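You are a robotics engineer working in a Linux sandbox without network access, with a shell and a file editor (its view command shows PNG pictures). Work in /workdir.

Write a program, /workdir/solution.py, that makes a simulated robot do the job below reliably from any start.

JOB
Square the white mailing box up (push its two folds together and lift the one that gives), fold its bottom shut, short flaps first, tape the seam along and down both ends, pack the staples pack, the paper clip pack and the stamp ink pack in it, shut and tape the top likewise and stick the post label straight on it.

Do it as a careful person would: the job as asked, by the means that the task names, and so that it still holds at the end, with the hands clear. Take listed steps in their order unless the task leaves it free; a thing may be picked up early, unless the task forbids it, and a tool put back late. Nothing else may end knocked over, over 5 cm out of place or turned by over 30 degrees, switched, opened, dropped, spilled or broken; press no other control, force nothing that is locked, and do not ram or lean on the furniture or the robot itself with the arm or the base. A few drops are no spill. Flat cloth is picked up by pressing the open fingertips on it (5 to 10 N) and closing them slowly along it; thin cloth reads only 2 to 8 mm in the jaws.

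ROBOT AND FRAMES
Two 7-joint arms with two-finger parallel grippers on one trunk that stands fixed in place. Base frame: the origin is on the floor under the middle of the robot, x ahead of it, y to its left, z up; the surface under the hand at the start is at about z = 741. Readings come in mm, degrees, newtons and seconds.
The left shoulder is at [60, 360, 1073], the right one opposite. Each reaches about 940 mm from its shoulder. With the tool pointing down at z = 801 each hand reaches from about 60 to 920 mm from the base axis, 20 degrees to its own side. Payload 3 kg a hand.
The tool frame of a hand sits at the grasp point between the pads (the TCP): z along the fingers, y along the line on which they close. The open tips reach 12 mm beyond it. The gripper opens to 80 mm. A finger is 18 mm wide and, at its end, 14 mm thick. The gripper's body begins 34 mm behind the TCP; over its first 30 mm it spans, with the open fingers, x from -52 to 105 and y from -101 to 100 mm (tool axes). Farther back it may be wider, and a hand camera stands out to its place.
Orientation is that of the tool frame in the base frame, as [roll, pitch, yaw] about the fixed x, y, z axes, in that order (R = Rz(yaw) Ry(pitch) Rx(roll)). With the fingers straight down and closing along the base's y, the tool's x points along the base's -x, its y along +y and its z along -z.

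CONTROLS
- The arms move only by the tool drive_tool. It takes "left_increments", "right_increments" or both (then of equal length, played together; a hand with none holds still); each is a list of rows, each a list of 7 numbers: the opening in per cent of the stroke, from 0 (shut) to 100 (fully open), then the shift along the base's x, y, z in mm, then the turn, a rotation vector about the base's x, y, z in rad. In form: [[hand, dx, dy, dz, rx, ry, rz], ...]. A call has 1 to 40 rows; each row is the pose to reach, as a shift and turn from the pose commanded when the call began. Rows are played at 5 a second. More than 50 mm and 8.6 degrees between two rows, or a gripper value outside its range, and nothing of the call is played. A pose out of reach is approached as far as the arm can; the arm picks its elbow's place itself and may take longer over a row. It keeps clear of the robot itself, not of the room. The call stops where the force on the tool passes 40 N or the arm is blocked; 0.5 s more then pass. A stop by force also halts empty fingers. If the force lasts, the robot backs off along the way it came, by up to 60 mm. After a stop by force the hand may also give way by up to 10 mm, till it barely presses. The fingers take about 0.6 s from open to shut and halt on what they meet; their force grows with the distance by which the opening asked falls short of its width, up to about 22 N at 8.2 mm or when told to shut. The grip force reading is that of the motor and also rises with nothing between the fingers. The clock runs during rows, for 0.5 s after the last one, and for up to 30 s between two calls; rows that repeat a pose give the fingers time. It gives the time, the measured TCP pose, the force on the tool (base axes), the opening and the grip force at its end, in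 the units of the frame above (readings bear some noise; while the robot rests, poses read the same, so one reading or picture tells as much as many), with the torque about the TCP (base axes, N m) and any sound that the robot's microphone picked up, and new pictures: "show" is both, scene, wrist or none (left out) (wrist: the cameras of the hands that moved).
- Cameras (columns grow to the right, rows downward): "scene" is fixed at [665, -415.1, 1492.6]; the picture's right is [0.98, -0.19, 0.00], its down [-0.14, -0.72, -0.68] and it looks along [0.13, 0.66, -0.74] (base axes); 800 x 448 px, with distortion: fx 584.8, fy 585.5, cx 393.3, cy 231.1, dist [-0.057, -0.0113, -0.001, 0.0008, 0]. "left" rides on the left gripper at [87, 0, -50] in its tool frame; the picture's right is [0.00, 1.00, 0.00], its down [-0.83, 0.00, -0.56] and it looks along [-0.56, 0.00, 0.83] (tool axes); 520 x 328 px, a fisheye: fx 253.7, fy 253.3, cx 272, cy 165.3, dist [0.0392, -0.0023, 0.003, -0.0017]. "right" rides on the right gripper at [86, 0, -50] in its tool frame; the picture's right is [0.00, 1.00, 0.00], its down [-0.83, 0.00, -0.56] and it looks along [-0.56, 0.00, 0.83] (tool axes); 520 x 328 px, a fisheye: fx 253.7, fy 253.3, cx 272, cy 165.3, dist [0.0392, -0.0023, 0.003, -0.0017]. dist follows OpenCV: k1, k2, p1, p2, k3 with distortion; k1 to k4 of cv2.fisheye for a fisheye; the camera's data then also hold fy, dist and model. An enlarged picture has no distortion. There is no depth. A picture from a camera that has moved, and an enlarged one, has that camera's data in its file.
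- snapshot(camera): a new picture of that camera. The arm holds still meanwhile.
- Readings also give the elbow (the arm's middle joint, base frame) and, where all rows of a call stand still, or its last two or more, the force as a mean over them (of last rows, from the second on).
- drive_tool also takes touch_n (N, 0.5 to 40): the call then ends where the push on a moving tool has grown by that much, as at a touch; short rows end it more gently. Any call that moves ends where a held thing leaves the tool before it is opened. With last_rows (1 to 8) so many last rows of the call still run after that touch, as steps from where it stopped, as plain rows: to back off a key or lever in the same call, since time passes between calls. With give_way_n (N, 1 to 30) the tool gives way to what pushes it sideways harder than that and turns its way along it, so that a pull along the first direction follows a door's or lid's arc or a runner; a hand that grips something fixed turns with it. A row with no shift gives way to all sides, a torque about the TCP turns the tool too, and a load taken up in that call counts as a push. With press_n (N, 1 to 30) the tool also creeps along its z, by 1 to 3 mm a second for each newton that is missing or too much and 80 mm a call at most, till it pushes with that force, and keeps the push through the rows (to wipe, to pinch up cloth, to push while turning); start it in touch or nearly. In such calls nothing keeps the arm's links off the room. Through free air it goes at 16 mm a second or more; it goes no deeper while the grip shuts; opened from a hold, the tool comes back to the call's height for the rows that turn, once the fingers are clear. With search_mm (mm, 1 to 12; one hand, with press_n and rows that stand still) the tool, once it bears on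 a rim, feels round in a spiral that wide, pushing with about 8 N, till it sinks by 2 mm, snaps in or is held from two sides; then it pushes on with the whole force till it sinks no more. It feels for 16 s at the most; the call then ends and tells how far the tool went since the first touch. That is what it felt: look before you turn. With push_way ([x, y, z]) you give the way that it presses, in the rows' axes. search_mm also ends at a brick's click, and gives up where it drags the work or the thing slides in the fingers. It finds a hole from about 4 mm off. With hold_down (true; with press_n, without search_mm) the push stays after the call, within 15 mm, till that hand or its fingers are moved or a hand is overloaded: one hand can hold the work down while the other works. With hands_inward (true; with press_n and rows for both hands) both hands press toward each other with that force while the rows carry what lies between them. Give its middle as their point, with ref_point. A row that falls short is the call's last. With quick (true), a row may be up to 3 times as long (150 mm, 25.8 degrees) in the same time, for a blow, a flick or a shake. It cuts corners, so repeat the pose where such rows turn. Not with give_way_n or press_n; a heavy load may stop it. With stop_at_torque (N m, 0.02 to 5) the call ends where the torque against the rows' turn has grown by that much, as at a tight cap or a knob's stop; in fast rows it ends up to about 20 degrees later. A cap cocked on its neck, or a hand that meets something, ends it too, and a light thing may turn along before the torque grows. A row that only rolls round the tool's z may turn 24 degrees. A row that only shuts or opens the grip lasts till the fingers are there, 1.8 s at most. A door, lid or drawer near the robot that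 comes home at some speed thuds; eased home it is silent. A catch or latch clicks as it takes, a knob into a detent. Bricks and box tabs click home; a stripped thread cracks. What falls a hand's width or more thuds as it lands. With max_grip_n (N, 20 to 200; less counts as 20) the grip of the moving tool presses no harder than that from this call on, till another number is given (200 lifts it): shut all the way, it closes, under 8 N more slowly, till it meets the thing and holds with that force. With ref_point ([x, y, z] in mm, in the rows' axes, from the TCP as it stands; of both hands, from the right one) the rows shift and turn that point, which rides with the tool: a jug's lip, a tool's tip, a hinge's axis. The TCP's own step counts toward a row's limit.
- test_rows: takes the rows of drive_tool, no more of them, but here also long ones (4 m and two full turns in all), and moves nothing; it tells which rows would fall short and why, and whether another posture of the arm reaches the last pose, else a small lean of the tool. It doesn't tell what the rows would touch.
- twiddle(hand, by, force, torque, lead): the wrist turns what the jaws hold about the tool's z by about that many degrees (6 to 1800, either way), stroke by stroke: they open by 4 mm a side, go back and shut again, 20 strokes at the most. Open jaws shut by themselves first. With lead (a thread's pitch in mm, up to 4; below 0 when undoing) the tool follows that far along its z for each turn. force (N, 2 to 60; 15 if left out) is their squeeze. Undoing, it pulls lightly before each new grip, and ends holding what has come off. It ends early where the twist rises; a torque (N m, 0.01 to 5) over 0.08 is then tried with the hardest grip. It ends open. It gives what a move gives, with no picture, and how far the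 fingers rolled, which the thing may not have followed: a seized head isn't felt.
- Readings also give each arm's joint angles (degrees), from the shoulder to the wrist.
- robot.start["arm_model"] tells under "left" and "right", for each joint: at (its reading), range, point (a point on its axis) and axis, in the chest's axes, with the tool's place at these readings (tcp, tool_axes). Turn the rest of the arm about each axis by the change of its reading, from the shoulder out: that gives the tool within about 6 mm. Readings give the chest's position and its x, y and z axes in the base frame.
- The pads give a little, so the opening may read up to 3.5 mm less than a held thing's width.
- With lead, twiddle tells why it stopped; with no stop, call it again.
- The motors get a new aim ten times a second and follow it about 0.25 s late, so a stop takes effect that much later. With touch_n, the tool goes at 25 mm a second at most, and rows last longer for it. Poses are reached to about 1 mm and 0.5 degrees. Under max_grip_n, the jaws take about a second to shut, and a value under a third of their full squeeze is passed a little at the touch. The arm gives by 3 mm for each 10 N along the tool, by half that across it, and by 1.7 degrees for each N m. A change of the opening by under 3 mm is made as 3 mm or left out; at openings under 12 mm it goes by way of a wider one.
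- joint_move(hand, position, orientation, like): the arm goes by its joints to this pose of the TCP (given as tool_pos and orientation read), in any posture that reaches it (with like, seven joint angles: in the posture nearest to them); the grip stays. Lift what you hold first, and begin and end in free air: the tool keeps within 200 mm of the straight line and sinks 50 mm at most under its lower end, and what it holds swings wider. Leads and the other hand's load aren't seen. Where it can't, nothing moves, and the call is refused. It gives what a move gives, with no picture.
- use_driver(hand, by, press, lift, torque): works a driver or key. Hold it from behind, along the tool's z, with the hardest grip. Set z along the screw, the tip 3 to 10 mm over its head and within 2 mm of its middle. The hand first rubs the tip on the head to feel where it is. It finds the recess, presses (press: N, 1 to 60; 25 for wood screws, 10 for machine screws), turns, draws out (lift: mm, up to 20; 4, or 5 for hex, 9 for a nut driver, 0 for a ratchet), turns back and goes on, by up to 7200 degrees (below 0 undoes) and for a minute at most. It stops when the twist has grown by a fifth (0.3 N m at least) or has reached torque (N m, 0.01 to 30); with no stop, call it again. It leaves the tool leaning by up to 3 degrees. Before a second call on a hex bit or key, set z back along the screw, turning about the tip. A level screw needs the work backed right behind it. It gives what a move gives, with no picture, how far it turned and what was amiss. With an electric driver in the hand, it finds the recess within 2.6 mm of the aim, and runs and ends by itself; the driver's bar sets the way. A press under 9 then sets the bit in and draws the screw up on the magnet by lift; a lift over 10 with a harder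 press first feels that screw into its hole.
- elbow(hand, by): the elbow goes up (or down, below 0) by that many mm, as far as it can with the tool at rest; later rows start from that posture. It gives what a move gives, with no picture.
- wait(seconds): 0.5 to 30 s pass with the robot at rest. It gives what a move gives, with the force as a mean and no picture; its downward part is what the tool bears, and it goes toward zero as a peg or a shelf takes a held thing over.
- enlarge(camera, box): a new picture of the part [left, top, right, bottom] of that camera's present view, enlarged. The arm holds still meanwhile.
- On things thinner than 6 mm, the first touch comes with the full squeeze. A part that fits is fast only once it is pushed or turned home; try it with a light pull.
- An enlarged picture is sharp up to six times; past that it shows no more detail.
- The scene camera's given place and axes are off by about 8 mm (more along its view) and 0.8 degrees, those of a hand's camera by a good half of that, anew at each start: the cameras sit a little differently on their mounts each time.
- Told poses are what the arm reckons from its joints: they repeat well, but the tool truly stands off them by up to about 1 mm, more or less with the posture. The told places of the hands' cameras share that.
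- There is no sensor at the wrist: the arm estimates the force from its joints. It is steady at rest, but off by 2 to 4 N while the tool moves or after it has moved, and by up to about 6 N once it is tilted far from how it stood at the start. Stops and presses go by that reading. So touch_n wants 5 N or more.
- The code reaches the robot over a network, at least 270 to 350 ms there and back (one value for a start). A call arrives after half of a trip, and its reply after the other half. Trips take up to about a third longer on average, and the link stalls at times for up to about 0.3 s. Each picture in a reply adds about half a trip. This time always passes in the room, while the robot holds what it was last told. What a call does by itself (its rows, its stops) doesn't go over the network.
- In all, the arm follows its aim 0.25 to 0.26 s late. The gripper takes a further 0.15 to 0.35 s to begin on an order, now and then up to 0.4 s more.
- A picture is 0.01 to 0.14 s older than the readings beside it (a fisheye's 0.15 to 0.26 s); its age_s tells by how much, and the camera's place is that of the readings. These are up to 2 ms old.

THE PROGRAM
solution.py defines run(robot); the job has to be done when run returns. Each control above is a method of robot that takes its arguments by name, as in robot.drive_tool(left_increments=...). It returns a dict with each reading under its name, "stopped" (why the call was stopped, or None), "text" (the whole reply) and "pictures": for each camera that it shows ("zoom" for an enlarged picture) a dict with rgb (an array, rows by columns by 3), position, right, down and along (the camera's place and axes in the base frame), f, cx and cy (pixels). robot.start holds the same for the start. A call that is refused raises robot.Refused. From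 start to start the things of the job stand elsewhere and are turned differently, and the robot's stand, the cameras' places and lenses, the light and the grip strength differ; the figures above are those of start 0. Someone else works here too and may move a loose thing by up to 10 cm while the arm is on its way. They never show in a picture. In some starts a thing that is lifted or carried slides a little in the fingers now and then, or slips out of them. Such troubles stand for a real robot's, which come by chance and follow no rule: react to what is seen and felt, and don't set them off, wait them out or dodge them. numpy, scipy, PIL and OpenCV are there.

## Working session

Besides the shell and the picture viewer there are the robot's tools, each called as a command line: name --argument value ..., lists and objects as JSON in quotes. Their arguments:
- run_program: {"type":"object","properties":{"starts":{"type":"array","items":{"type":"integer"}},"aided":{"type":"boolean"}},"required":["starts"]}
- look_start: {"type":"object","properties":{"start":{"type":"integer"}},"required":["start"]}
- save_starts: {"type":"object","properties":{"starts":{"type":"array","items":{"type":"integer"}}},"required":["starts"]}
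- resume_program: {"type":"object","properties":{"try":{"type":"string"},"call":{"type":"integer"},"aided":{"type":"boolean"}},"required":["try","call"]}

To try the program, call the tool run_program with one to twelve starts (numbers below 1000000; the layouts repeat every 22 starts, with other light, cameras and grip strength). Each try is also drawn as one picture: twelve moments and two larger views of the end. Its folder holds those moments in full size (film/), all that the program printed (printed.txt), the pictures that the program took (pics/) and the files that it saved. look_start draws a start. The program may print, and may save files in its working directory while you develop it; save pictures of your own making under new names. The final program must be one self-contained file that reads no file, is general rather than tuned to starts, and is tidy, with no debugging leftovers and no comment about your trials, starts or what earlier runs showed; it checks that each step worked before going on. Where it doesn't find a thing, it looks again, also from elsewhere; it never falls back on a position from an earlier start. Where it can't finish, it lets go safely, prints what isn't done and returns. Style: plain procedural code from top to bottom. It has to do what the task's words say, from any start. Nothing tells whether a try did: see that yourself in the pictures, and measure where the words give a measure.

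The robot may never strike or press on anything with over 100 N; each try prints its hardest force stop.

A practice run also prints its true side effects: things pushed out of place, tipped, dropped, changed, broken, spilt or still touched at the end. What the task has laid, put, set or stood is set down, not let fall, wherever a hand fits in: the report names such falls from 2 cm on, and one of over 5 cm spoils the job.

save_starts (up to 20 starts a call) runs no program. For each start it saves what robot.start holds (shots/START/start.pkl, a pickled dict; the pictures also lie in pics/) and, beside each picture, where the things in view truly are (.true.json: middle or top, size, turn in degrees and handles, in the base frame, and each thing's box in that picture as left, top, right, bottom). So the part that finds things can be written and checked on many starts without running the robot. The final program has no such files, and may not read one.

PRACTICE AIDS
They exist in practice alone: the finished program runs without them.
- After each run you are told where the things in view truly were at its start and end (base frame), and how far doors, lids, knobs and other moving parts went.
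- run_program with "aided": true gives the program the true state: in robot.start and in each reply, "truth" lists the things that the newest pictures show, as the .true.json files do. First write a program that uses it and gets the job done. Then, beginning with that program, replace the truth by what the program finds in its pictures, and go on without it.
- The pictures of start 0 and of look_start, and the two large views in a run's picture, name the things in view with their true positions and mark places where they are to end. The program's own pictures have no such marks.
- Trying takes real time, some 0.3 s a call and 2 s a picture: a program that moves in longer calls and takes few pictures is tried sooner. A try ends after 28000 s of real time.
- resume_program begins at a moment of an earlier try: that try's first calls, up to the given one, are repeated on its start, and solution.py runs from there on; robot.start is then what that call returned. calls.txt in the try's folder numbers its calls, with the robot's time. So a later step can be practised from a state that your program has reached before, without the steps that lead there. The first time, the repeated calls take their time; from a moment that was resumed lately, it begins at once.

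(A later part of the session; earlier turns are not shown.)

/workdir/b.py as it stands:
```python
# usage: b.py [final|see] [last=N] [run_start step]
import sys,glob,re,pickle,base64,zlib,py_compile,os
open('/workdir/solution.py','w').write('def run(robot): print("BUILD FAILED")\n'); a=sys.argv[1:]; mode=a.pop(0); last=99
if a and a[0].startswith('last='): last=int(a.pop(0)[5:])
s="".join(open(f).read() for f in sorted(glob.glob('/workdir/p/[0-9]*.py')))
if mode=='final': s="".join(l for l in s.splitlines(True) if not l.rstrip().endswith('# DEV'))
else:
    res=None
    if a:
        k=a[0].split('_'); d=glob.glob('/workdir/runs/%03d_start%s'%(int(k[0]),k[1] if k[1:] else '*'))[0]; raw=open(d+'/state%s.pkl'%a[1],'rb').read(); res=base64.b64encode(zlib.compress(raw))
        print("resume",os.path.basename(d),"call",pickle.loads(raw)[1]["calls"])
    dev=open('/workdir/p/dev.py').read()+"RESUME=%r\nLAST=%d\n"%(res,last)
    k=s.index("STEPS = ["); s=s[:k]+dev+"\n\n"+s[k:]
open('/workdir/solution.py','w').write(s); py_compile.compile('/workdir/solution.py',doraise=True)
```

```bash
cd /workdir && cut -c1-230 runs/081_start101/log.txt
```

```text
96  == 3 square call 96 clock 183 real 0 cpu 0
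97  travel left [ 62.1  44.2 -35.9 101.1  34.6  46.2 -79.6] room 33
100  travel right [ -2.1  21.9   0.4 119.6  29.5  43.6 -25.4] room 54
105    check box rec 18 0.69 moved [ 1.5 -0.1 -0.2] err [0.4 1.  0.8 0.2] [24.  0. -0. -0.  0.] [ 0.  0. -0.  0.  0.]
107  row 2 [  -0.  -236.9   69.1] baw=158 lw=22 rw=22 L [628.   29.  759.9] F[1.  1.  0.2] w50.0 R [ 636.6 -327.3  815.6] F[ 0.4 -1.5 -0.1] w40.1 
108  row 4 [  -0.  -229.5   73.7] baw=155 lw=25 rw=25 L [628.4  28.3 760. ] F[0.9 3.7 0.3] w50.0 R [ 636.6 -321.3  821.4] F[ 0.4 -3.3  1.2] w40.5 
109  row 6 [  -0.  -224.6   82.2] baw=151 lw=29 rw=29 L [628.4  28.2 759.9] F[1.5 4.9 0. ] w50.0 R [ 636.5 -317.   830.2] F[ 0.8 -3.9  1.3] w40.5 
110  row 8 [  -0.  -219.    90.9] baw=148 lw=32 rw=32 L [628.3  28.2 759.9] F[1.2 4.8 0. ] w50.0 R [ 636.4 -312.5  838.7] F[ 0.5 -6.4  2.8] w40.5 
111  row 10 [  -0.  -212.6   99.9] baw=143 lw=37 rw=37 L [628.3  28.4 759.8] F[1.3 5.1 0. ] w50.0 R [ 636.2 -306.   848. ] F[ 0.4 -5.5  1.3] w40.8 
112  row 12 [   0.  -206.2  108.9] baw=139 lw=41 rw=41 L [628.3  28.4 759.7] F[ 1.1  5.1 -0.2] w50.0 R [ 636.4 -298.8  857.2] F[ 0.6 -5.   1.8] w40.8 
113  row 14 [  -0.  -198.8  116.2] baw=135 lw=45 rw=45 L [628.1  28.9 759.3] F[ 0.5  3.7 -0.9] w50.0 R [ 636.2 -291.7  865. ] F[ 2.1 -6.1  1.8] w40.8 
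114  row 16 [  -0.  -191.4  123.6] baw=130 lw=50 rw=50 L [628.1  29.  759.6] F[ 0.3  3.2 -1.8] w50.0 R [ 635.7 -284.   872.4] F[ 1.4 -5.3  2.6] w40.8 
115  row 18 [  -0.  -183.6  130.1] baw=126 lw=54 rw=54 L [628.6  29.6 760.6] F[ 0.1  2.9 -0.9] w50.0 R [ 635.7 -275.8  878.9] F[-0.7 -4.1  3.9] w40.8 
116  row 20 [  -0.  -175.5  135.7] baw=122 lw=58 rw=58 L [628.1  30.1 760.6] F[ 0.4  4.1 -2.1] w50.0 R [ 636.  -267.7  884.5] F[ 0.6 -4.3  3.4] w40.8 
117  row 22 [  -0.  -167.3  141.3] baw=118 lw=62 rw=62 L [628.2  30.4 761.1] F[-0.2  3.6 -3. ] w50.0 R [ 635.3 -259.1  890.2] F[ 0.8 -3.4  1.9] w41.1 
118  row 24 [  -0.  -158.2  144.6] baw=114 lw=66 rw=66 L [628.5  30.9 761.4] F[ 0.3  3.6 -2.1] w50.0 R [ 635.5 -250.5  894.6] F[ 1.4 -5.4  5.7] w41.1 
119  row 26 [   0.  -149.1  147.8] baw=110 lw=70 rw=70 L [628.3  31.2 761.6] F[ 0.3  5.  -2.3] w50.0 R [ 635.5 -241.7  898.2] F[ 1.  -5.6  6.6] w41.1 
123  row 28 [   0.  -139.6  150.1] baw=106 lw=74 rw=74 L [628.4  31.8 762.3] F[-0.5  4.  -2. ] w50.0 R [ 635.2 -232.7  901.8] F[-1.9 -5.7  9.9] w41.5 taken
127  row 30 [  -0.  -129.5  151.5] baw=102 lw=78 rw=78 L [628.5  32.2 762.3] F[ 1.   3.4 -3.1] w50.0 R [ 634.9 -223.   904.7] F[-2.5 -7.4 12.4] w42.2 taken
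131  row 32 [  -0.  -119.6  152.3] baw=100 lw=80 rw=80 L [628.4  34.9 762.7] F[ 0.4  5.5 -1.4] w50.0 R [ 635.3 -213.4  906.1] F[-2.4 -6.8 10.9] w42.2 taken
135  row 34 [   0.  -110.   152.6] baw=96 lw=84 rw=84 L [628.5  39.2 764.5] F[0.1 3.9 2.7] w50.0 R [ 634.9 -203.2  906.6] F[-0.9 -6.4 12.1] w41.8 taken
139  row 36 [   0.  -100.2  152.8] baw=92 lw=88 rw=88 L [628.7  45.  764.6] F[0.  4.1 3.3] w50.0 R [ 634.8 -192.9  907.5] F[-0.9 -6.6 14.6] w42.2 taken
143  row 38 [  0.  -95.3 152.9] baw=90 lw=90 rw=90 L [628.6  48.  764.4] F[0.1 3.5 2.6] w50.0 R [ 634.7 -187.6  907.3] F[ 0.6 -4.5 14.7] w42.2 taken
```

```bash
cd /workdir && python3 b.py see && wc solution.py
```

```text
  2050  14253 101428 solution.py
```

run_program --starts '[112,113,114,115,116,117,118,119,120,121,122,123]' --aided true

```text
start 112: the program ran to its end; ended at 1493 s after 716 calls; force stops 1, the hardest at 40 N; side effects: none; picture: runs/082_start112/film.png
truly, at the start (base frame, mm): white mailing box middle [684.0, 70.0, 740.0], turned -72.0 degrees; staples pack middle [717.0, 377.0, 763.0], turned -78.0 degrees; white mailing box inside top [642.0, 56.0, 816.0], turned -72.0 degrees; paper clip pack middle [806.0, 388.0, 761.0], turned -88.0 degrees; stamp ink pack middle [774.0, 288.0, 764.0], turned 6.0 degrees; post label middle [836.0, -293.0, 813.0], turned -89.0 degrees; white mailing box back bottom flap middle [645.0, -100.0, 749.0], turned to 0.0 degrees (shut 90.0, open 0.0); white mailing box right bottom flap middle [659.0, -132.0, 742.0], turned to -0.0 degrees (shut 90.0, open 0.0); white mailing box back wall middle [730.0, -73.0, 749.0], turned to 178.0 degrees (shut 90.0, open 0.0); white mailing box right wall middle [740.0, -107.0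, 742.0], turned to 2.0 degrees (shut 90.0, open 0.0); white mailing box front bottom flap middle [600.0, 43.0, 740.0], turned to 0.0 degrees (shut 90.0, open 0.0); white mailing box left bottom flap middle [593.0, 77.0, 746.0], turned to 0.0 degrees (shut 90.0, open 0.0); white mailing box back top flap middle [814.0, -47.0, 749.0], turned to 0.0 degrees (shut 90.0, open 0.0); red tape gun middle [707.0, -365.0, 767.0], turned -85.0 degrees; white mailing box left wall middle [674.0, 103.0, 746.0], turned to 2.0 degrees (shut 90.0, open 0.0); order board middle [767.0, 343.0, 742.0], turned -82.0 degrees
truly, at the end (base frame, mm): white mailing box middle [646.0, -45.0, 790.0], turned 174.0 degrees; post label middle [655.0, 74.0, 843.0], turned -96.0 degrees; red tape gun middle [707.0, -366.0, 767.0], turned -85.0 degrees; white mailing box right top flap middle [578.0, 40.0, 835.0], turned to 92.7 degrees (shut 90.0, open 0.0); white mailing box front top flap middle [650.0, -7.0, 841.0], turned to 90.3 degrees (shut 90.0, open 0.0); white mailing box back top flap middle [652.0, 70.0, 841.0], turned to 90.3 degrees (shut 90.0, open 0.0); white mailing box back wall middle [656.0, 108.0, 790.0], turned to 92.5 degrees (shut 90.0, open 0.0); white mailing box right wall middle [540.0, 43.0, 790.0], turned to 87.5 degrees (shut 90.0, open 0.0); order board middle [767.0, 343.0, 742.0], turned -82.0 degrees
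truly, parts that move: white mailing box back bottom flap turns from 90 (shut) to 0 (open) degrees: 0 at the start, 0 to 90.4 on the way, 90.2 at the end; white mailing box right bottom flap turns from 90 (shut) to 0 (open) degrees: -0 at the start, -0.1 to 151.8 on the way, 89.9 at the end; white mailing box back wall turns from 90 (shut) to 0 (open) degrees: 178 at the start, 45 to 178 on the way, 92.5 at the end; white mailing box right wall turns from 90 (shut) to 0 (open) degrees: 2 at the start, 2 to 135 on the way, 87.5 at the end; white mailing box front bottom flap turns from 90 (shut) to 0 (open) degrees: 0 at the start, 0 to 90.4 on the way, 90 at the end; white mailing box left bottom flap turns from 90 (shut) to 0 (open) degrees: 0 at the start, 0 to 154.1 on the way, 90.5 at the end; white mailing box back top flap turns from 90 (shut) to 0 (open) degrees: 0 at the start, -106.6 to 90.4 on the way, 90.3 at the end; white mailing box left wall turns from 90 (shut) to 0 (open) degrees: 2 at the start, 2 to 135 on the way, 87.5 at the end
Could not pack the stamp ink pack: stopped in row 6 (left hand): the force on the tool passed its limit at 40 N (the readings are from after the stop); the commanded pose is now the measured one.
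  call 461
end: step 20 calls 712 clock 1484 real 1653

start 113: the program ran to its end; ended at 1538 s after 768 calls; force stops 0; side effects: none; picture: runs/082_start113/film.png
truly, at the start (base frame, mm): white mailing box middle [691.0, -114.0, 742.0], turned -101.0 degrees; staples pack middle [813.0, 150.0, 766.0], turned -97.0 degrees; white mailing box inside top [648.0, -105.0, 819.0], turned -101.0 degrees; paper clip pack middle [902.0, 132.0, 764.0], turned -107.0 degrees; stamp ink pack middle [839.0, 48.0, 767.0], turned -13.0 degrees; post label middle [753.0, -463.0, 816.0], turned -72.0 degrees; white mailing box back bottom flap middle [575.0, -243.0, 752.0], turned to 0.0 degrees (shut 90.0, open 0.0); white mailing box right bottom flap middle [572.0, -279.0, 745.0], turned to -0.0 degrees (shut 90.0, open 0.0); white mailing box back wall middle [662.0, -261.0, 752.0], turned to 178.0 degrees (shut 90.0, open 0.0); white mailing box right wall middle [655.0, -296.0, 745.0], turned to 2.0 degrees (shut 90.0, open 0.0); order board middle [850.0, 102.0, 745.0], turned -101.0 degrees; white mailing box front bottom flap middle [604.0, -97.0, 742.0], turned to 0.0 degrees (shut 90.0, open 0.0); white mailing box left bottom flap middle [615.0, -63.0, 749.0], turned to 0.0 degrees (shut 90.0, open 0.0); white mailing box back top flap middle [749.0, -279.0, 752.0], turned to 0.0 degrees (shut 90.0, open 0.0); white mailing box right top flap middle [738.0, -312.0, 745.0], turned to -0.0 degrees (shut 90.0, open 0.0); white mailing box left wall middle [698.0, -80.0, 749.0], turned to 2.0 degrees (shut 90.0, open 0.0)
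truly, at the end (base frame, mm): white mailing box middle [638.0, -199.0, 793.0], turned 170.0 degrees; post label middle [654.0, -77.0, 846.0], turned -99.0 degrees; red tape gun middle [560.0, -533.0, 770.0], turned -85.0 degrees; white mailing box back top flap middle [652.0, -84.0, 844.0], turned to 90.4 degrees (shut 90.0, open 0.0); white mailing box back wall middle [658.0, -46.0, 793.0], turned to 92.4 degrees (shut 90.0, open 0.0); white mailing box front top flap middle [645.0, -161.0, 844.0], turned to 90.3 degrees (shut 90.0, open 0.0); white mailing box right top flap middle [576.0, -109.0, 837.0], turned to 94.0 degrees (shut 90.0, open 0.0); white mailing box right wall middle [538.0, -104.0, 793.0], turned to 87.6 degrees (shut 90.0, open 0.0)
truly, parts that move: white mailing box back bottom flap turns from 90 (shut) to 0 (open) degrees: 0 at the start, 0 to 90.4 on the way, 90.1 at the end; white mailing box right bottom flap turns from 90 (shut) to 0 (open) degrees: -0 at the start, -0.1 to 153.1 on the way, 89.9 at the end; white mailing box back wall turns from 90 (shut) to 0 (open) degrees: 178 at the start, 45 to 178 on the way, 92.4 at the end; white mailing box right wall turns from 90 (shut) to 0 (open) degrees: 2 at the start, 2 to 135 on the way, 87.6 at the end; white mailing box front bottom flap turns from 90 (shut) to 0 (open) degrees: 0 at the start, 0 to 90.4 on the way, 90 at the end; white mailing box left bottom flap turns from 90 (shut) to 0 (open) degrees: 0 at the start, 0 to 152.5 on the way, 89.7 at the end; white mailing box back top flap turns from 90 (shut) to 0 (open) degrees: 0 at the start, -105.9 to 90.4 on the way, 90.4 at the end; white mailing box right top flap turns from 90 (shut) to 0 (open) degrees: -0 at the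 start, -0 to 155.1 on the way, 94 at the end
Could not turn it back for taping: a hand fell short of its way.
  call 524
end: step 20 calls 764 clock 1529 real 1798

start 114: the program ran to its end; ended at 1447 s after 678 calls; force stops 0; side effects: none; picture: runs/082_start114/film.png
truly, at the start (base frame, mm): white mailing box middle [742.0, 20.0, 739.0], turned -90.0 degrees; staples pack middle [799.0, 300.0, 763.0], turned -86.0 degrees; white mailing box inside top [698.0, 21.0, 816.0], turned -90.0 degrees; paper clip pack middle [889.0, 299.0, 760.0], turned -96.0 degrees; stamp ink pack middle [844.0, 204.0, 763.0], turned -2.0 degrees; post label middle [826.0, -346.0, 812.0], turned -90.0 degrees; white mailing box back bottom flap middle [652.0, -129.0, 748.0], turned to 0.0 degrees (shut 90.0, open 0.0); white mailing box right bottom flap middle [656.0, -164.0, 742.0], turned to -0.0 degrees (shut 90.0, open 0.0); white mailing box back wall middle [741.0, -130.0, 748.0], turned to 178.0 degrees (shut 90.0, open 0.0); white mailing box right wall middle [741.0, -165.0, 742.0], turned to 2.0 degrees (shut 90.0, open 0.0); white mailing box front bottom flap middle [653.0, 21.0, 739.0], turned to 0.0 degrees (shut 90.0, open 0.0); white mailing box left bottom flap middle [657.0, 56.0, 745.0], turned to 0.0 degrees (shut 90.0, open 0.0); white mailing box left wall middle [742.0, 55.0, 745.0], turned to 2.0 degrees (shut 90.0, open 0.0); white mailing box right top flap middle [826.0, -166.0, 742.0], turned to -0.0 degrees (shut 90.0, open 0.0); white mailing box back top flap middle [830.0, -131.0, 748.0], turned to 0.0 degrees (shut 90.0, open 0.0); red tape gun middle [664.0, -434.0, 766.0], turned -90.0 degrees
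truly, at the end (base frame, mm): white mailing box middle [654.0, -106.0, 790.0], turned 168.0 degrees; post label middle [670.0, 13.0, 842.0], turned -102.0 degrees; red tape gun middle [665.0, -432.0, 766.0], turned -91.0 degrees; white mailing box right top flap middle [594.0, -14.0, 835.0], turned to 92.4 degrees (shut 90.0, open 0.0); white mailing box front top flap middle [661.0, -69.0, 840.0], turned to 90.3 degrees (shut 90.0, open 0.0); white mailing box back top flap middle [671.0, 8.0, 840.0], turned to 90.3 degrees (shut 90.0, open 0.0); white mailing box back wall middle [679.0, 45.0, 790.0], turned to 92.5 degrees (shut 90.0, open 0.0); white mailing box right wall middle [557.0, -8.0, 790.0], turned to 87.5 degrees (shut 90.0, open 0.0)
truly, parts that move: white mailing box back bottom flap turns from 90 (shut) to 0 (open) degrees: 0 at the start, 0 to 90.4 on the way, 90 at the end; white mailing box right bottom flap turns from 90 (shut) to 0 (open) degrees: -0 at the start, -0.1 to 153.1 on the way, 89.9 at the end; white mailing box back wall turns from 90 (shut) to 0 (open) degrees: 178 at the start, 45 to 178 on the way, 92.5 at the end; white mailing box right wall turns from 90 (shut) to 0 (open) degrees: 2 at the start, 2 to 135 on the way, 87.5 at the end; white mailing box front bottom flap turns from 90 (shut) to 0 (open) degrees: 0 at the start, 0 to 90.4 on the way, 90 at the end; white mailing box left bottom flap turns from 90 (shut) to 0 (open) degrees: 0 at the start, 0 to 152.2 on the way, 89.7 at the end; white mailing box left wall turns from 90 (shut) to 0 (open) degrees: 2 at the start, 2 to 135 on the way, 87.5 at the end; white mailing box right top flap turns from 90 (shut) to 0 (open) degrees: -0 at the start, -0 to 152.5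 on the way, 92.4 at the end
end: step 20 calls 673 clock 1436 real 1643

start 115: the program ran to its end; ended at 1458 s after 691 calls; force stops 0; side effects: none; picture: runs/082_start115/film.png
truly, at the start (base frame, mm): staples pack middle [778.0, 336.0, 765.0], turned -88.0 degrees; white mailing box inside top [669.0, 33.0, 818.0], turned -112.0 degrees; paper clip pack middle [868.0, 332.0, 763.0], turned -98.0 degrees; stamp ink pack middle [819.0, 239.0, 766.0], turned -4.0 degrees; post label middle [825.0, -387.0, 815.0], turned -71.0 degrees; white mailing box back wall middle [655.0, -123.0, 751.0], turned to 178.0 degrees (shut 90.0, open 0.0); white mailing box back bottom flap middle [573.0, -90.0, 751.0], turned to 0.0 degrees (shut 90.0, open 0.0); white mailing box back top flap middle [738.0, -155.0, 751.0], turned to 0.0 degrees (shut 90.0, open 0.0); red tape gun middle [668.0, -440.0, 769.0], turned -103.0 degrees; white mailing box left bottom flap middle [645.0, 81.0, 748.0], turned to 0.0 degrees (shut 90.0, open 0.0); white mailing box front bottom flap middle [628.0, 49.0, 742.0], turned to 0.0 degrees (shut 90.0, open 0.0); label feeder middle [857.0, -376.0, 777.0], turned -71.0 degrees; white mailing box front top flap middle [793.0, -16.0, 742.0], turned to 0.0 degrees (shut 90.0, open 0.0); white mailing box left wall middle [724.0, 49.0, 748.0], turned to 2.0 degrees (shut 90.0, open 0.0)
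truly, at the end (base frame, mm): white mailing box middle [642.0, -75.0, 792.0], turned 171.0 degrees; post label middle [658.0, 42.0, 845.0], turned -99.0 degrees; red tape gun middle [665.0, -443.0, 769.0], turned -103.0 degrees; white mailing box right top flap middle [579.0, 14.0, 837.0], turned to 92.6 degrees (shut 90.0, open 0.0); white mailing box front top flap middle [648.0, -38.0, 843.0], turned to 90.3 degrees (shut 90.0, open 0.0); white mailing box back top flap middle [654.0, 39.0, 843.0], turned to 90.3 degrees (shut 90.0, open 0.0); white mailing box back wall middle [661.0, 77.0, 792.0], turned to 92.5 degrees (shut 90.0, open 0.0); white mailing box right wall middle [541.0, 19.0, 792.0], turned to 87.5 degrees (shut 90.0, open 0.0)
truly, parts that move: white mailing box back wall turns from 90 (shut) to 0 (open) degrees: 178 at the start, 45 to 178 on the way, 92.5 at the end; white mailing box back bottom flap turns from 90 (shut) to 0 (open) degrees: 0 at the start, 0 to 90.4 on the way, 90 at the end; white mailing box back top flap turns from 90 (shut) to 0 (open) degrees: 0 at the start, -105.7 to 90.4 on the way, 90.3 at the end; white mailing box left bottom flap turns from 90 (shut) to 0 (open) degrees: 0 at the start, 0 to 154.7 on the way, 90.7 at the end; white mailing box front bottom flap turns from 90 (shut) to 0 (open) degrees: 0 at the start, 0 to 90.4 on the way, 90 at the end; white mailing box front top flap turns from 90 (shut) to 0 (open) degrees: 0 at the start, -106.3 to 90.4 on the way, 90.3 at the end; white mailing box left wall turns from 90 (shut) to 0 (open) degrees: 2 at the start, 2 to 135 on the way, 87.5 at the end; white mailing box left top flap turns from 90 (shut) to 0 (open) degrees: 0 at the start, 0 to 153.8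 on the way, 93.3 at the end
end: step 20 calls 687 clock 1448 real 1648

start 116: the program ran to its end; ended at 1477 s after 691 calls; force stops 0; side effects: none; picture: runs/082_start116/film.png
truly, at the start (base frame, mm): staples pack middle [782.0, 246.0, 759.0], turned -89.0 degrees; white mailing box inside top [679.0, -63.0, 812.0], turned -112.0 degrees; paper clip pack middle [872.0, 242.0, 756.0], turned -99.0 degrees; stamp ink pack middle [822.0, 149.0, 759.0], turned -5.0 degrees; post label middle [811.0, -361.0, 808.0], turned -94.0 degrees; white mailing box back wall middle [664.0, -218.0, 744.0], turned to 178.0 degrees (shut 90.0, open 0.0); white mailing box right wall middle [650.0, -251.0, 737.0], turned to 2.0 degrees (shut 90.0, open 0.0); white mailing box back bottom flap middle [582.0, -184.0, 744.0], turned to 0.0 degrees (shut 90.0, open 0.0); white mailing box right bottom flap middle [572.0, -218.0, 737.0], turned to -0.0 degrees (shut 90.0, open 0.0); white mailing box back top flap middle [746.0, -252.0, 744.0], turned to 0.0 degrees (shut 90.0, open 0.0); white mailing box right top flap middle [729.0, -283.0, 737.0], turned to -0.0 degrees (shut 90.0, open 0.0); red tape gun middle [589.0, -454.0, 762.0], turned -92.0 degrees; label feeder middle [844.0, -363.0, 771.0], turned -94.0 degrees; white mailing box front bottom flap middle [639.0, -46.0, 736.0], turned to 0.0 degrees (shut 90.0, open 0.0); white mailing box front top flap middle [803.0, -113.0, 736.0], turned to 0.0 degrees (shut 90.0, open 0.0); white mailing box left wall middle [734.0, -47.0, 742.0], turned to 2.0 degrees (shut 90.0, open 0.0)
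truly, at the end (base frame, mm): white mailing box middle [643.0, -105.0, 786.0], turned 168.0 degrees; post label middle [663.0, 11.0, 838.0], turned -102.0 degrees; red tape gun middle [591.0, -450.0, 762.0], turned -89.0 degrees; white mailing box right top flap middle [584.0, -13.0, 831.0], turned to 92.8 degrees (shut 90.0, open 0.0); white mailing box front top flap middle [651.0, -68.0, 836.0], turned to 90.3 degrees (shut 90.0, open 0.0); white mailing box back top flap middle [660.0, 9.0, 836.0], turned to 90.3 degrees (shut 90.0, open 0.0); white mailing box back wall middle [668.0, 46.0, 786.0], turned to 92.5 degrees (shut 90.0, open 0.0); white mailing box right wall middle [546.0, -6.0, 786.0], turned to 87.5 degrees (shut 90.0, open 0.0)
truly, parts that move: white mailing box back wall turns from 90 (shut) to 0 (open) degrees: 178 at the start, 45 to 178 on the way, 92.5 at the end; white mailing box right wall turns from 90 (shut) to 0 (open) degrees: 2 at the start, 2 to 135 on the way, 87.5 at the end; white mailing box back bottom flap turns from 90 (shut) to 0 (open) degrees: 0 at the start, 0 to 90.4 on the way, 90.1 at the end; white mailing box right bottom flap turns from 90 (shut) to 0 (open) degrees: -0 at the start, -0.1 to 152.9 on the way, 89.9 at the end; white mailing box back top flap turns from 90 (shut) to 0 (open) degrees: 0 at the start, -106.1 to 90.4 on the way, 90.3 at the end; white mailing box right top flap turns from 90 (shut) to 0 (open) degrees: -0 at the start, -0 to 153.1 on the way, 92.8 at the end; white mailing box front bottom flap turns from 90 (shut) to 0 (open) degrees: 0 at the start, 0 to 90.4 on the way, 90 at the end; white mailing box front top flap turns from 90 (shut) to 0 (open) degrees: 0 at the start,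 -113.3 to 90.4 on the way, 90.3 at the end
end: step 20 calls 685 clock 1464 real 1634

start 117: the program ran to its end; ended at 1437 s after 697 calls; force stops 0; side effects: none; picture: runs/082_start117/film.png
truly, at the start (base frame, mm): staples pack middle [829.0, 139.0, 769.0], turned -101.0 degrees; white mailing box inside top [651.0, -142.0, 822.0], turned -110.0 degrees; paper clip pack middle [916.0, 116.0, 766.0], turned -111.0 degrees; stamp ink pack middle [849.0, 36.0, 769.0], turned -17.0 degrees; post label middle [707.0, -487.0, 819.0], turned -133.0 degrees; white mailing box back bottom flap middle [557.0, -267.0, 754.0], turned to 0.0 degrees (shut 90.0, open 0.0); white mailing box back wall middle [641.0, -298.0, 754.0], turned to 178.0 degrees (shut 90.0, open 0.0); white mailing box back top flap middle [724.0, -329.0, 754.0], turned to 0.0 degrees (shut 90.0, open 0.0); red tape gun middle [518.0, -576.0, 772.0], turned -110.0 degrees; white mailing box front bottom flap middle [610.0, -126.0, 745.0], turned to 0.0 degrees (shut 90.0, open 0.0); label feeder middle [731.0, -510.0, 781.0], turned -133.0 degrees; white mailing box left bottom flap middle [626.0, -95.0, 752.0], turned to 0.0 degrees (shut 90.0, open 0.0); white mailing box left wall middle [705.0, -124.0, 752.0], turned to 2.0 degrees (shut 90.0, open 0.0); white mailing box front top flap middle [776.0, -188.0, 745.0], turned to 0.0 degrees (shut 90.0, open 0.0); white mailing box left top flap middle [785.0, -154.0, 752.0], turned to 0.0 degrees (shut 90.0, open 0.0)
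truly, at the end (base frame, mm): white mailing box middle [649.0, -201.0, 796.0], turned -180.0 degrees; post label middle [648.0, -82.0, 849.0], turned -90.0 degrees; red tape gun middle [518.0, -575.0, 772.0], turned -109.0 degrees; white mailing box back top flap middle [642.0, -86.0, 846.0], turned to 90.4 degrees (shut 90.0, open 0.0); white mailing box back wall middle [642.0, -48.0, 796.0], turned to 92.5 degrees (shut 90.0, open 0.0); white mailing box right top flap middle [572.0, -123.0, 840.0], turned to 94.1 degrees (shut 90.0, open 0.0); white mailing box front top flap middle [649.0, -163.0, 846.0], turned to 90.3 degrees (shut 90.0, open 0.0); white mailing box right wall middle [534.0, -125.0, 796.0], turned to 87.5 degrees (shut 90.0, open 0.0); label feeder middle [731.0, -510.0, 781.0], turned -133.0 degrees
truly, parts that move: white mailing box back bottom flap turns from 90 (shut) to 0 (open) degrees: 0 at the start, 0 to 90.4 on the way, 90 at the end; white mailing box back wall turns from 90 (shut) to 0 (open) degrees: 178 at the start, 45 to 178 on the way, 92.5 at the end; white mailing box back top flap turns from 90 (shut) to 0 (open) degrees: 0 at the start, -106.1 to 90.4 on the way, 90.4 at the end; white mailing box front bottom flap turns from 90 (shut) to 0 (open) degrees: 0 at the start, 0 to 90.4 on the way, 90 at the end; white mailing box left bottom flap turns from 90 (shut) to 0 (open) degrees: 0 at the start, 0 to 150.3 on the way, 89.7 at the end; white mailing box left wall turns from 90 (shut) to 0 (open) degrees: 2 at the start, 2 to 135 on the way, 87.5 at the end; white mailing box front top flap turns from 90 (shut) to 0 (open) degrees: 0 at the start, -114.8 to 90.4 on the way, 90.3 at the end; white mailing box left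 top flap turns from 90 (shut) to 0 (open) degrees: 0 at the start, -1.4 to 150.4 on the way, 91.1 at the end
end: step 20 calls 693 clock 1427 real 1663

start 118: the program ran to its end; ended at 1415 s after 677 calls; force stops 0; side effects: none; picture: runs/082_start118/film.png
truly, at the start (base frame, mm): white mailing box middle [713.0, 178.0, 737.0], turned -93.0 degrees; staples pack middle [727.0, 486.0, 761.0], turned -68.0 degrees; white mailing box inside top [668.0, 180.0, 814.0], turned -93.0 degrees; paper clip pack middle [812.0, 514.0, 758.0], turned -78.0 degrees; stamp ink pack middle [799.0, 410.0, 761.0], turned 16.0 degrees; post label middle [924.0, -170.0, 810.0], turned -89.0 degrees; white mailing box back bottom flap middle [617.0, 32.0, 746.0], turned to 0.0 degrees (shut 90.0, open 0.0); white mailing box back wall middle [705.0, 28.0, 746.0], turned to 178.0 degrees (shut 90.0, open 0.0); white mailing box left bottom flap middle [630.0, 217.0, 743.0], turned to 0.0 degrees (shut 90.0, open 0.0); order board middle [782.0, 462.0, 739.0], turned -72.0 degrees; white mailing box back top flap middle [794.0, 24.0, 746.0], turned to 0.0 degrees (shut 90.0, open 0.0); red tape gun middle [767.0, -269.0, 764.0], turned -65.0 degrees; white mailing box front bottom flap middle [624.0, 182.0, 737.0], turned to 0.0 degrees (shut 90.0, open 0.0); white mailing box left wall middle [714.0, 213.0, 743.0], turned to 2.0 degrees (shut 90.0, open 0.0); white mailing box left top flap middle [799.0, 209.0, 743.0], turned to 0.0 degrees (shut 90.0, open 0.0)
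truly, at the end (base frame, mm): white mailing box middle [664.0, 142.0, 787.0], turned -5.0 degrees; post label middle [662.0, 105.0, 840.0], turned -94.0 degrees; red tape gun middle [767.0, -270.0, 764.0], turned -65.0 degrees; white mailing box left top flap middle [587.0, 72.0, 833.0], turned to 92.5 degrees (shut 90.0, open 0.0); white mailing box back wall middle [657.0, -12.0, 787.0], turned to 92.4 degrees (shut 90.0, open 0.0); white mailing box back top flap middle [660.0, 26.0, 838.0], turned to 90.3 degrees (shut 90.0, open 0.0); white mailing box front top flap middle [661.0, 104.0, 838.0], turned to 90.4 degrees (shut 90.0, open 0.0); white mailing box left wall middle [549.0, 74.0, 787.0], turned to 87.6 degrees (shut 90.0, open 0.0)
truly, parts that move: white mailing box back bottom flap turns from 90 (shut) to 0 (open) degrees: 0 at the start, 0 to 90.4 on the way, 90 at the end; white mailing box back wall turns from 90 (shut) to 0 (open) degrees: 178 at the start, 45 to 178 on the way, 92.4 at the end; white mailing box left bottom flap turns from 90 (shut) to 0 (open) degrees: 0 at the start, 0 to 152.1 on the way, 89.7 at the end; white mailing box back top flap turns from 90 (shut) to 0 (open) degrees: 0 at the start, -105.8 to 90.4 on the way, 90.3 at the end; white mailing box front bottom flap turns from 90 (shut) to 0 (open) degrees: 0 at the start, 0 to 90.4 on the way, 90 at the end; white mailing box left wall turns from 90 (shut) to 0 (open) degrees: 2 at the start, 2 to 135 on the way, 87.6 at the end; white mailing box left top flap turns from 90 (shut) to 0 (open) degrees: 0 at the start, -0.1 to 152.6 on the way, 92.5 at the end; white mailing box front top flap turns from 90 (shut) to 0 (open) degrees: 0 at the start, -106.1 to 90.4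 on the way, 90.4 at the end
end: step 20 calls 673 clock 1406 real 1625

start 119: the program ran to its end; ended at 260 s after 184 calls; force stops 0; side effects: none; picture: runs/082_start119/film.png
truly, at the start (base frame, mm): staples pack middle [779.0, 320.0, 756.0], turned -85.0 degrees; white mailing box inside top [669.0, 11.0, 809.0], turned -101.0 degrees; paper clip pack middle [869.0, 321.0, 754.0], turned -95.0 degrees; stamp ink pack middle [826.0, 226.0, 757.0], turned -1.0 degrees; post label middle [850.0, -333.0, 806.0], turned -92.0 degrees; white mailing box right bottom flap middle [594.0, -163.0, 735.0], turned to -0.0 degrees (shut 90.0, open 0.0); white mailing box back bottom flap middle [597.0, -127.0, 742.0], turned to 0.0 degrees (shut 90.0, open 0.0); white mailing box right wall middle [677.0, -179.0, 735.0], turned to 2.0 degrees (shut 90.0, open 0.0); white mailing box back wall middle [684.0, -144.0, 742.0], turned to 178.0 degrees (shut 90.0, open 0.0); white mailing box right top flap middle [761.0, -195.0, 735.0], turned to -0.0 degrees (shut 90.0, open 0.0); white mailing box back top flap middle [771.0, -161.0, 742.0], turned to 0.0 degrees (shut 90.0, open 0.0); red tape gun middle [636.0, -424.0, 760.0], turned -84.0 degrees; white mailing box front bottom flap middle [625.0, 20.0, 733.0], turned to 0.0 degrees (shut 90.0, open 0.0); label feeder middle [883.0, -334.0, 768.0], turned -92.0 degrees; white mailing box left bottom flap middle [636.0, 54.0, 739.0], turned to 0.0 degrees (shut 90.0, open 0.0); white mailing box left wall middle [719.0, 37.0, 739.0], turned to 2.0 degrees (shut 90.0, open 0.0)
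truly, at the end (base frame, mm): white mailing box middle [712.0, 3.0, 733.0], turned -101.0 degrees; staples pack middle [779.0, 320.0, 756.0], turned -85.0 degrees; white mailing box inside top [669.0, 11.0, 809.0], turned -101.0 degrees; paper clip pack middle [869.0, 321.0, 754.0], turned -95.0 degrees; stamp ink pack middle [826.0, 226.0, 757.0], turned -1.0 degrees; post label middle [850.0, -333.0, 806.0], turned -92.0 degrees; red tape gun middle [636.0, -424.0, 760.0], turned -84.0 degrees; white mailing box right bottom flap middle [594.0, -163.0, 735.0], turned to -0.0 degrees (shut 90.0, open 0.0); white mailing box back bottom flap middle [597.0, -127.0, 742.0], turned to 0.0 degrees (shut 90.0, open 0.0); white mailing box right wall middle [677.0, -179.0, 735.0], turned to 2.0 degrees (shut 90.0, open 0.0); white mailing box back wall middle [684.0, -144.0, 742.0], turned to 178.0 degrees (shut 90.0, open 0.0)
truly, parts that move: white mailing box right bottom flap turns from 90 (shut) to 0 (open) degrees: -0 at the start, -0 to -0 on the way, -0 at the end; white mailing box back bottom flap turns from 90 (shut) to 0 (open) degrees: 0 at the start, 0 to 0 on the way, 0 at the end; white mailing box right wall turns from 90 (shut) to 0 (open) degrees: 2 at the start, 2 to 2 on the way, 2 at the end; white mailing box back wall turns from 90 (shut) to 0 (open) degrees: 178 at the start, 178 to 178 on the way, 178 at the end; white mailing box right top flap turns from 90 (shut) to 0 (open) degrees: -0 at the start, -0 to -0 on the way, -0 at the end; white mailing box back top flap turns from 90 (shut) to 0 (open) degrees: 0 at the start, 0 to 0 on the way, 0 at the end; white mailing box front bottom flap turns from 90 (shut) to 0 (open) degrees: 0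 at the start, 0 to 0 on the way, 0 at the end; white mailing box left bottom flap turns from 90 (shut) to 0 (open) degrees: 0 at the start, 0 to 0 on the way, 0 at the end
Could not find the things: the box does not lie still.
  call 33
Could not find the things: the box does not lie still.
  call 69
Could not find the things: the box does not lie still.
  call 105
Could not find the things: the box does not lie still.
  call 141
Could not find the things: the box does not lie still.
  call 177
Not done: find the things; slide the flat box clear; lift its fold; square it up; stand it bottom up; fold the bottom's short flaps; turn it for taping; fold the bottom's long flaps; tape the bottom; turn it over; spread the top's long flaps; turn it for packing; pack the staples pack; pack the paper clip pack; pack the stamp ink pack; fold the top's short flaps; turn it back for taping; fold the top's long flaps; tape the top; stick the label on; press the label down
end: step 0 calls 180 clock 249 real 295

start 120: the program ran to its end; ended at 1459 s after 682 calls; force stops 0; side effects: none; picture: runs/082_start120/film.png
truly, at the start (base frame, mm): staples pack middle [714.0, 562.0, 770.0], turned -74.0 degrees; white mailing box inside top [695.0, 226.0, 823.0], turned -97.0 degrees; paper clip pack middle [802.0, 581.0, 768.0], turned -84.0 degrees; stamp ink pack middle [777.0, 478.0, 771.0], turned 10.0 degrees; post label middle [900.0, -73.0, 820.0], turned -63.0 degrees; white mailing box right bottom flap middle [633.0, 47.0, 749.0], turned to -0.0 degrees (shut 90.0, open 0.0); white mailing box back bottom flap middle [633.0, 83.0, 756.0], turned to 0.0 degrees (shut 90.0, open 0.0); white mailing box back wall middle [722.0, 72.0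, 756.0], turned to 178.0 degrees (shut 90.0, open 0.0); white mailing box back top flap middle [810.0, 62.0, 756.0], turned to 0.0 degrees (shut 90.0, open 0.0); red tape gun middle [734.0, -208.0, 774.0], turned -80.0 degrees; white mailing box front bottom flap middle [651.0, 232.0, 746.0], turned to 0.0 degrees (shut 90.0, open 0.0); white mailing box left bottom flap middle [659.0, 266.0, 753.0], turned to 0.0 degrees (shut 90.0, open 0.0); label feeder middle [929.0, -58.0, 782.0], turned -63.0 degrees; white mailing box left wall middle [743.0, 256.0, 753.0], turned to 2.0 degrees (shut 90.0, open 0.0); white mailing box front top flap middle [827.0, 211.0, 746.0], turned to 0.0 degrees (shut 90.0, open 0.0); white mailing box left top flap middle [828.0, 246.0, 753.0], turned to 0.0 degrees (shut 90.0, open 0.0)
truly, at the end (base frame, mm): white mailing box middle [642.0, 169.0, 797.0], turned -2.0 degrees; post label middle [643.0, 134.0, 850.0], turned -91.0 degrees; red tape gun middle [733.0, -206.0, 774.0], turned -80.0 degrees; white mailing box left top flap middle [569.0, 96.0, 842.0], turned to 93.2 degrees (shut 90.0, open 0.0); white mailing box back top flap middle [645.0, 54.0, 848.0], turned to 90.3 degrees (shut 90.0, open 0.0); white mailing box back wall middle [644.0, 15.0, 797.0], turned to 92.5 degrees (shut 90.0, open 0.0); white mailing box front top flap middle [641.0, 131.0, 848.0], turned to 90.4 degrees (shut 90.0, open 0.0); white mailing box left wall middle [531.0, 95.0, 797.0], turned to 87.5 degrees (shut 90.0, open 0.0)
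truly, parts that move: white mailing box right bottom flap turns from 90 (shut) to 0 (open) degrees: -0 at the start, -0.1 to 153.5 on the way, 90.1 at the end; white mailing box back bottom flap turns from 90 (shut) to 0 (open) degrees: 0 at the start, -0.1 to 90.4 on the way, 90 at the end; white mailing box back wall turns from 90 (shut) to 0 (open) degrees: 178 at the start, 45 to 178 on the way, 92.5 at the end; white mailing box back top flap turns from 90 (shut) to 0 (open) degrees: 0 at the start, -110.4 to 90.4 on the way, 90.3 at the end; white mailing box front bottom flap turns from 90 (shut) to 0 (open) degrees: 0 at the start, 0 to 90.4 on the way, 90 at the end; white mailing box left bottom flap turns from 90 (shut) to 0 (open) degrees: 0 at the start, 0 to 152.4 on the way, 89.7 at the end; white mailing box left wall turns from 90 (shut) to 0 (open) degrees: 2 at the start, 2 to 135 on the way, 87.5 at the end; white mailing box front top flap turns from 90 (shut) to 0 (open) degrees: 0 at the start, -105.7 to 90.4 on the way, 90.4 at the end
end: step 20 calls 678 clock 1450 real 1675

start 121: the program ran to its end; ended at 1537 s after 722 calls; force stops 0; side effects: none; picture: runs/082_start121/film.png
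truly, at the start (base frame, mm): white mailing box middle [723.0, -147.0, 733.0], turned -122.0 degrees; staples pack middle [831.0, 148.0, 757.0], turned -92.0 degrees; white mailing box inside top [685.0, -123.0, 810.0], turned -122.0 degrees; paper clip pack middle [921.0, 138.0, 754.0], turned -102.0 degrees; stamp ink pack middle [865.0, 48.0, 757.0], turned -8.0 degrees; post label middle [783.0, -465.0, 806.0], turned -83.0 degrees; white mailing box back bottom flap middle [568.0, -227.0, 742.0], turned to 0.0 degrees (shut 90.0, open 0.0); white mailing box right bottom flap middle [553.0, -258.0, 735.0], turned to -0.0 degrees (shut 90.0, open 0.0); white mailing box back wall middle [643.0, -274.0, 742.0], turned to 178.0 degrees (shut 90.0, open 0.0); white mailing box back top flap middle [719.0, -321.0, 742.0], turned to 0.0 degrees (shut 90.0, open 0.0); white mailing box front bottom flap middle [648.0, -100.0, 733.0], turned to 0.0 degrees (shut 90.0, open 0.0); white mailing box left bottom flap middle [670.0, -72.0, 740.0], turned to 0.0 degrees (shut 90.0, open 0.0); white mailing box left wall middle [742.0, -117.0, 740.0], turned to 2.0 degrees (shut 90.0, open 0.0); red tape gun middle [613.0, -510.0, 760.0], turned -94.0 degrees; white mailing box front top flap middle [798.0, -194.0, 733.0], turned to 0.0 degrees (shut 90.0, open 0.0); white mailing box left top flap middle [814.0, -162.0, 740.0], turned to 0.0 degrees (shut 90.0, open 0.0)
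truly, at the end (base frame, mm): white mailing box middle [679.0, -173.0, 784.0], turned -177.0 degrees; post label middle [665.0, -55.0, 836.0], turned -87.0 degrees; red tape gun middle [617.0, -503.0, 760.0], turned -98.0 degrees; white mailing box right top flap middle [598.0, -98.0, 828.0], turned to 93.6 degrees (shut 90.0, open 0.0); white mailing box back wall middle [665.0, -20.0, 783.0], turned to 92.5 degrees (shut 90.0, open 0.0); white mailing box back top flap middle [667.0, -58.0, 834.0], turned to 90.3 degrees (shut 90.0, open 0.0); white mailing box right wall middle [560.0, -102.0, 784.0], turned to 87.5 degrees (shut 90.0, open 0.0); white mailing box front top flap middle [677.0, -135.0, 834.0], turned to 90.3 degrees (shut 90.0, open 0.0)
truly, parts that move: white mailing box back bottom flap turns from 90 (shut) to 0 (open) degrees: 0 at the start, -0.1 to 90.4 on the way, 90 at the end; white mailing box right bottom flap turns from 90 (shut) to 0 (open) degrees: -0 at the start, -0.2 to 153.8 on the way, 90.2 at the end; white mailing box back wall turns from 90 (shut) to 0 (open) degrees: 178 at the start, 45 to 178 on the way, 92.5 at the end; white mailing box back top flap turns from 90 (shut) to 0 (open) degrees: 0 at the start, -106.1 to 90.4 on the way, 90.3 at the end; white mailing box front bottom flap turns from 90 (shut) to 0 (open) degrees: 0 at the start, 0 to 90.4 on the way, 90 at the end; white mailing box left bottom flap turns from 90 (shut) to 0 (open) degrees: 0 at the start, 0 to 151.9 on the way, 89.7 at the end; white mailing box left wall turns from 90 (shut) to 0 (open) degrees: 2 at the start, 2 to 135 on the way, 87.5 at the end; white mailing box front top flap turns from 90 (shut) to 0 (open) degrees: 0 at the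 start, -116.5 to 90.4 on the way, 90.3 at the end
Could not pack the paper clip pack: the paper clip pack has slipped out of the jaws.
  call 441
end: step 20 calls 718 clock 1527 real 1700

start 122: the program ran to its end; ended at 1475 s after 681 calls; force stops 0; side effects: none; picture: runs/082_start122/film.png
truly, at the start (base frame, mm): white mailing box middle [730.0, 11.0, 734.0], turned -87.0 degrees; staples pack middle [768.0, 323.0, 757.0], turned -83.0 degrees; white mailing box inside top [685.0, 9.0, 810.0], turned -87.0 degrees; paper clip pack middle [858.0, 327.0, 755.0], turned -93.0 degrees; stamp ink pack middle [818.0, 230.0, 758.0], turned 1.0 degrees; post label middle [856.0, -315.0, 807.0], turned -91.0 degrees; white mailing box back bottom flap middle [650.0, -144.0, 743.0], turned to 0.0 degrees (shut 90.0, open 0.0); red tape gun middle [665.0, -378.0, 761.0], turned -70.0 degrees; white mailing box back wall middle [738.0, -138.0, 743.0], turned to 178.0 degrees (shut 90.0, open 0.0); white mailing box back top flap middle [827.0, -133.0, 743.0], turned to 0.0 degrees (shut 90.0, open 0.0); label feeder middle [889.0, -316.0, 769.0], turned -91.0 degrees; white mailing box front bottom flap middle [641.0, 6.0, 734.0], turned to 0.0 degrees (shut 90.0, open 0.0); white mailing box left bottom flap middle [643.0, 41.0, 740.0], turned to 0.0 degrees (shut 90.0, open 0.0); white mailing box left wall middle [728.0, 46.0, 740.0], turned to 2.0 degrees (shut 90.0, open 0.0); white mailing box front top flap middle [819.0, 16.0, 734.0], turned to 0.0 degrees (shut 90.0, open 0.0); white mailing box left top flap middle [813.0, 51.0, 740.0], turned to 0.0 degrees (shut 90.0, open 0.0)
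truly, at the end (base frame, mm): white mailing box middle [664.0, -45.0, 784.0], turned 174.0 degrees; post label middle [670.0, 76.0, 837.0], turned -96.0 degrees; red tape gun middle [665.0, -375.0, 761.0], turned -70.0 degrees; white mailing box right top flap middle [596.0, 41.0, 829.0], turned to 93.2 degrees (shut 90.0, open 0.0); white mailing box front top flap middle [668.0, -7.0, 835.0], turned to 90.3 degrees (shut 90.0, open 0.0); white mailing box back top flap middle [670.0, 70.0, 835.0], turned to 90.3 degrees (shut 90.0, open 0.0); white mailing box back wall middle [674.0, 108.0, 784.0], turned to 92.5 degrees (shut 90.0, open 0.0); white mailing box right wall middle [558.0, 44.0, 784.0], turned to 87.5 degrees (shut 90.0, open 0.0)
truly, parts that move: white mailing box back bottom flap turns from 90 (shut) to 0 (open) degrees: 0 at the start, 0 to 90.4 on the way, 90 at the end; white mailing box back wall turns from 90 (shut) to 0 (open) degrees: 178 at the start, 45 to 178 on the way, 92.5 at the end; white mailing box back top flap turns from 90 (shut) to 0 (open) degrees: 0 at the start, -107.5 to 90.4 on the way, 90.3 at the end; white mailing box front bottom flap turns from 90 (shut) to 0 (open) degrees: 0 at the start, 0 to 90.4 on the way, 90 at the end; white mailing box left bottom flap turns from 90 (shut) to 0 (open) degrees: 0 at the start, 0 to 152.6 on the way, 89.8 at the end; white mailing box left wall turns from 90 (shut) to 0 (open) degrees: 2 at the start, 2 to 135 on the way, 87.5 at the end; white mailing box front top flap turns from 90 (shut) to 0 (open) degrees: 0 at the start, -115.6 to 90.4 on the way, 90.3 at the end; white mailing box left top flap turns from 90 (shut) to 0 (open) degrees: 0 at the start, 0 to 152.9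 on the way, 92.7 at the end
end: step 20 calls 676 clock 1464 real 1682

start 123: the program ran to its end; ended at 1419 s after 693 calls; force stops 0; side effects: none; picture: runs/082_start123/film.png
truly, at the start (base frame, mm): white mailing box middle [724.0, -136.0, 746.0], turned -86.0 degrees; staples pack middle [827.0, 139.0, 769.0], turned -98.0 degrees; white mailing box inside top [679.0, -139.0, 822.0], turned -86.0 degrees; paper clip pack middle [915.0, 119.0, 766.0], turned -108.0 degrees; stamp ink pack middle [850.0, 36.0, 769.0], turned -14.0 degrees; post label middle [765.0, -531.0, 819.0], turned -98.0 degrees; white mailing box back bottom flap middle [646.0, -291.0, 754.0], turned to 0.2 degrees (shut 90.0, open 0.0); white mailing box right bottom flap middle [652.0, -326.0, 748.0], turned to -0.0 degrees (shut 90.0, open 0.0); white mailing box front bottom flap middle [635.0, -142.0, 746.0], turned to 0.0 degrees (shut 90.0, open 0.0); white mailing box left bottom flap middle [636.0, -107.0, 752.0], turned to 0.0 degrees (shut 90.0, open 0.0); order board middle [862.0, 90.0, 747.0], turned -102.0 degrees; white mailing box back wall middle [734.0, -285.0, 754.0], turned to 178.0 degrees (shut 90.0, open 0.0); white mailing box left wall middle [721.0, -101.0, 752.0], turned to 2.0 degrees (shut 90.0, open 0.0); white mailing box right wall middle [737.0, -320.0, 748.0], turned to 2.0 degrees (shut 90.0, open 0.0); white mailing box left top flap middle [806.0, -95.0, 752.0], turned to 0.0 degrees (shut 90.0, open 0.0); red tape gun middle [604.0, -532.0, 772.0], turned -111.0 degrees
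truly, at the end (base frame, mm): white mailing box middle [654.0, -47.0, 796.0], turned 1.0 degrees; post label middle [654.0, -80.0, 849.0], turned -89.0 degrees; red tape gun middle [599.0, -527.0, 772.0], turned -107.0 degrees; white mailing box left top flap middle [582.0, -124.0, 841.0], turned to 92.3 degrees (shut 90.0, open 0.0); white mailing box front top flap middle [654.0, -85.0, 846.0], turned to 90.4 degrees (shut 90.0, open 0.0); white mailing box left wall middle [544.0, -126.0, 796.0], turned to 89.0 degrees (shut 90.0, open 0.0); white mailing box back top flap middle [658.0, -162.0, 846.0], turned to 90.3 degrees (shut 90.0, open 0.0); white mailing box back wall middle [659.0, -200.0, 796.0], turned to 91.0 degrees (shut 90.0, open 0.0)
truly, parts that move: white mailing box back bottom flap turns from 90 (shut) to 0 (open) degrees: 0.2 at the start, 0.2 to 90.5 on the way, 90 at the end; white mailing box right bottom flap turns from 90 (shut) to 0 (open) degrees: -0 at the start, -0.1 to 152.4 on the way, 89.7 at the end; white mailing box front bottom flap turns from 90 (shut) to 0 (open) degrees: 0 at the start, 0 to 90.4 on the way, 90.1 at the end; white mailing box left bottom flap turns from 90 (shut) to 0 (open) degrees: 0 at the start, 0 to 151.8 on the way, 89.8 at the end; white mailing box back wall turns from 90 (shut) to 0 (open) degrees: 178 at the start, 45 to 178 on the way, 91 at the end; white mailing box left wall turns from 90 (shut) to 0 (open) degrees: 2 at the start, 2 to 135 on the way, 89 at the end; white mailing box right wall turns from 90 (shut) to 0 (open) degrees: 2 at the start, 2 to 135 on the way, 89 at the end; white mailing box left top flap turns from 90 (shut) to 0 (open) degrees: 0 at the start, 0 to 152.4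 on the way, 92.3 at the end
refused [-5.4 46.1 14.6 49.2 80.2 78.7 74.1]
end: step 20 calls 688 clock 1409 real 1601
```

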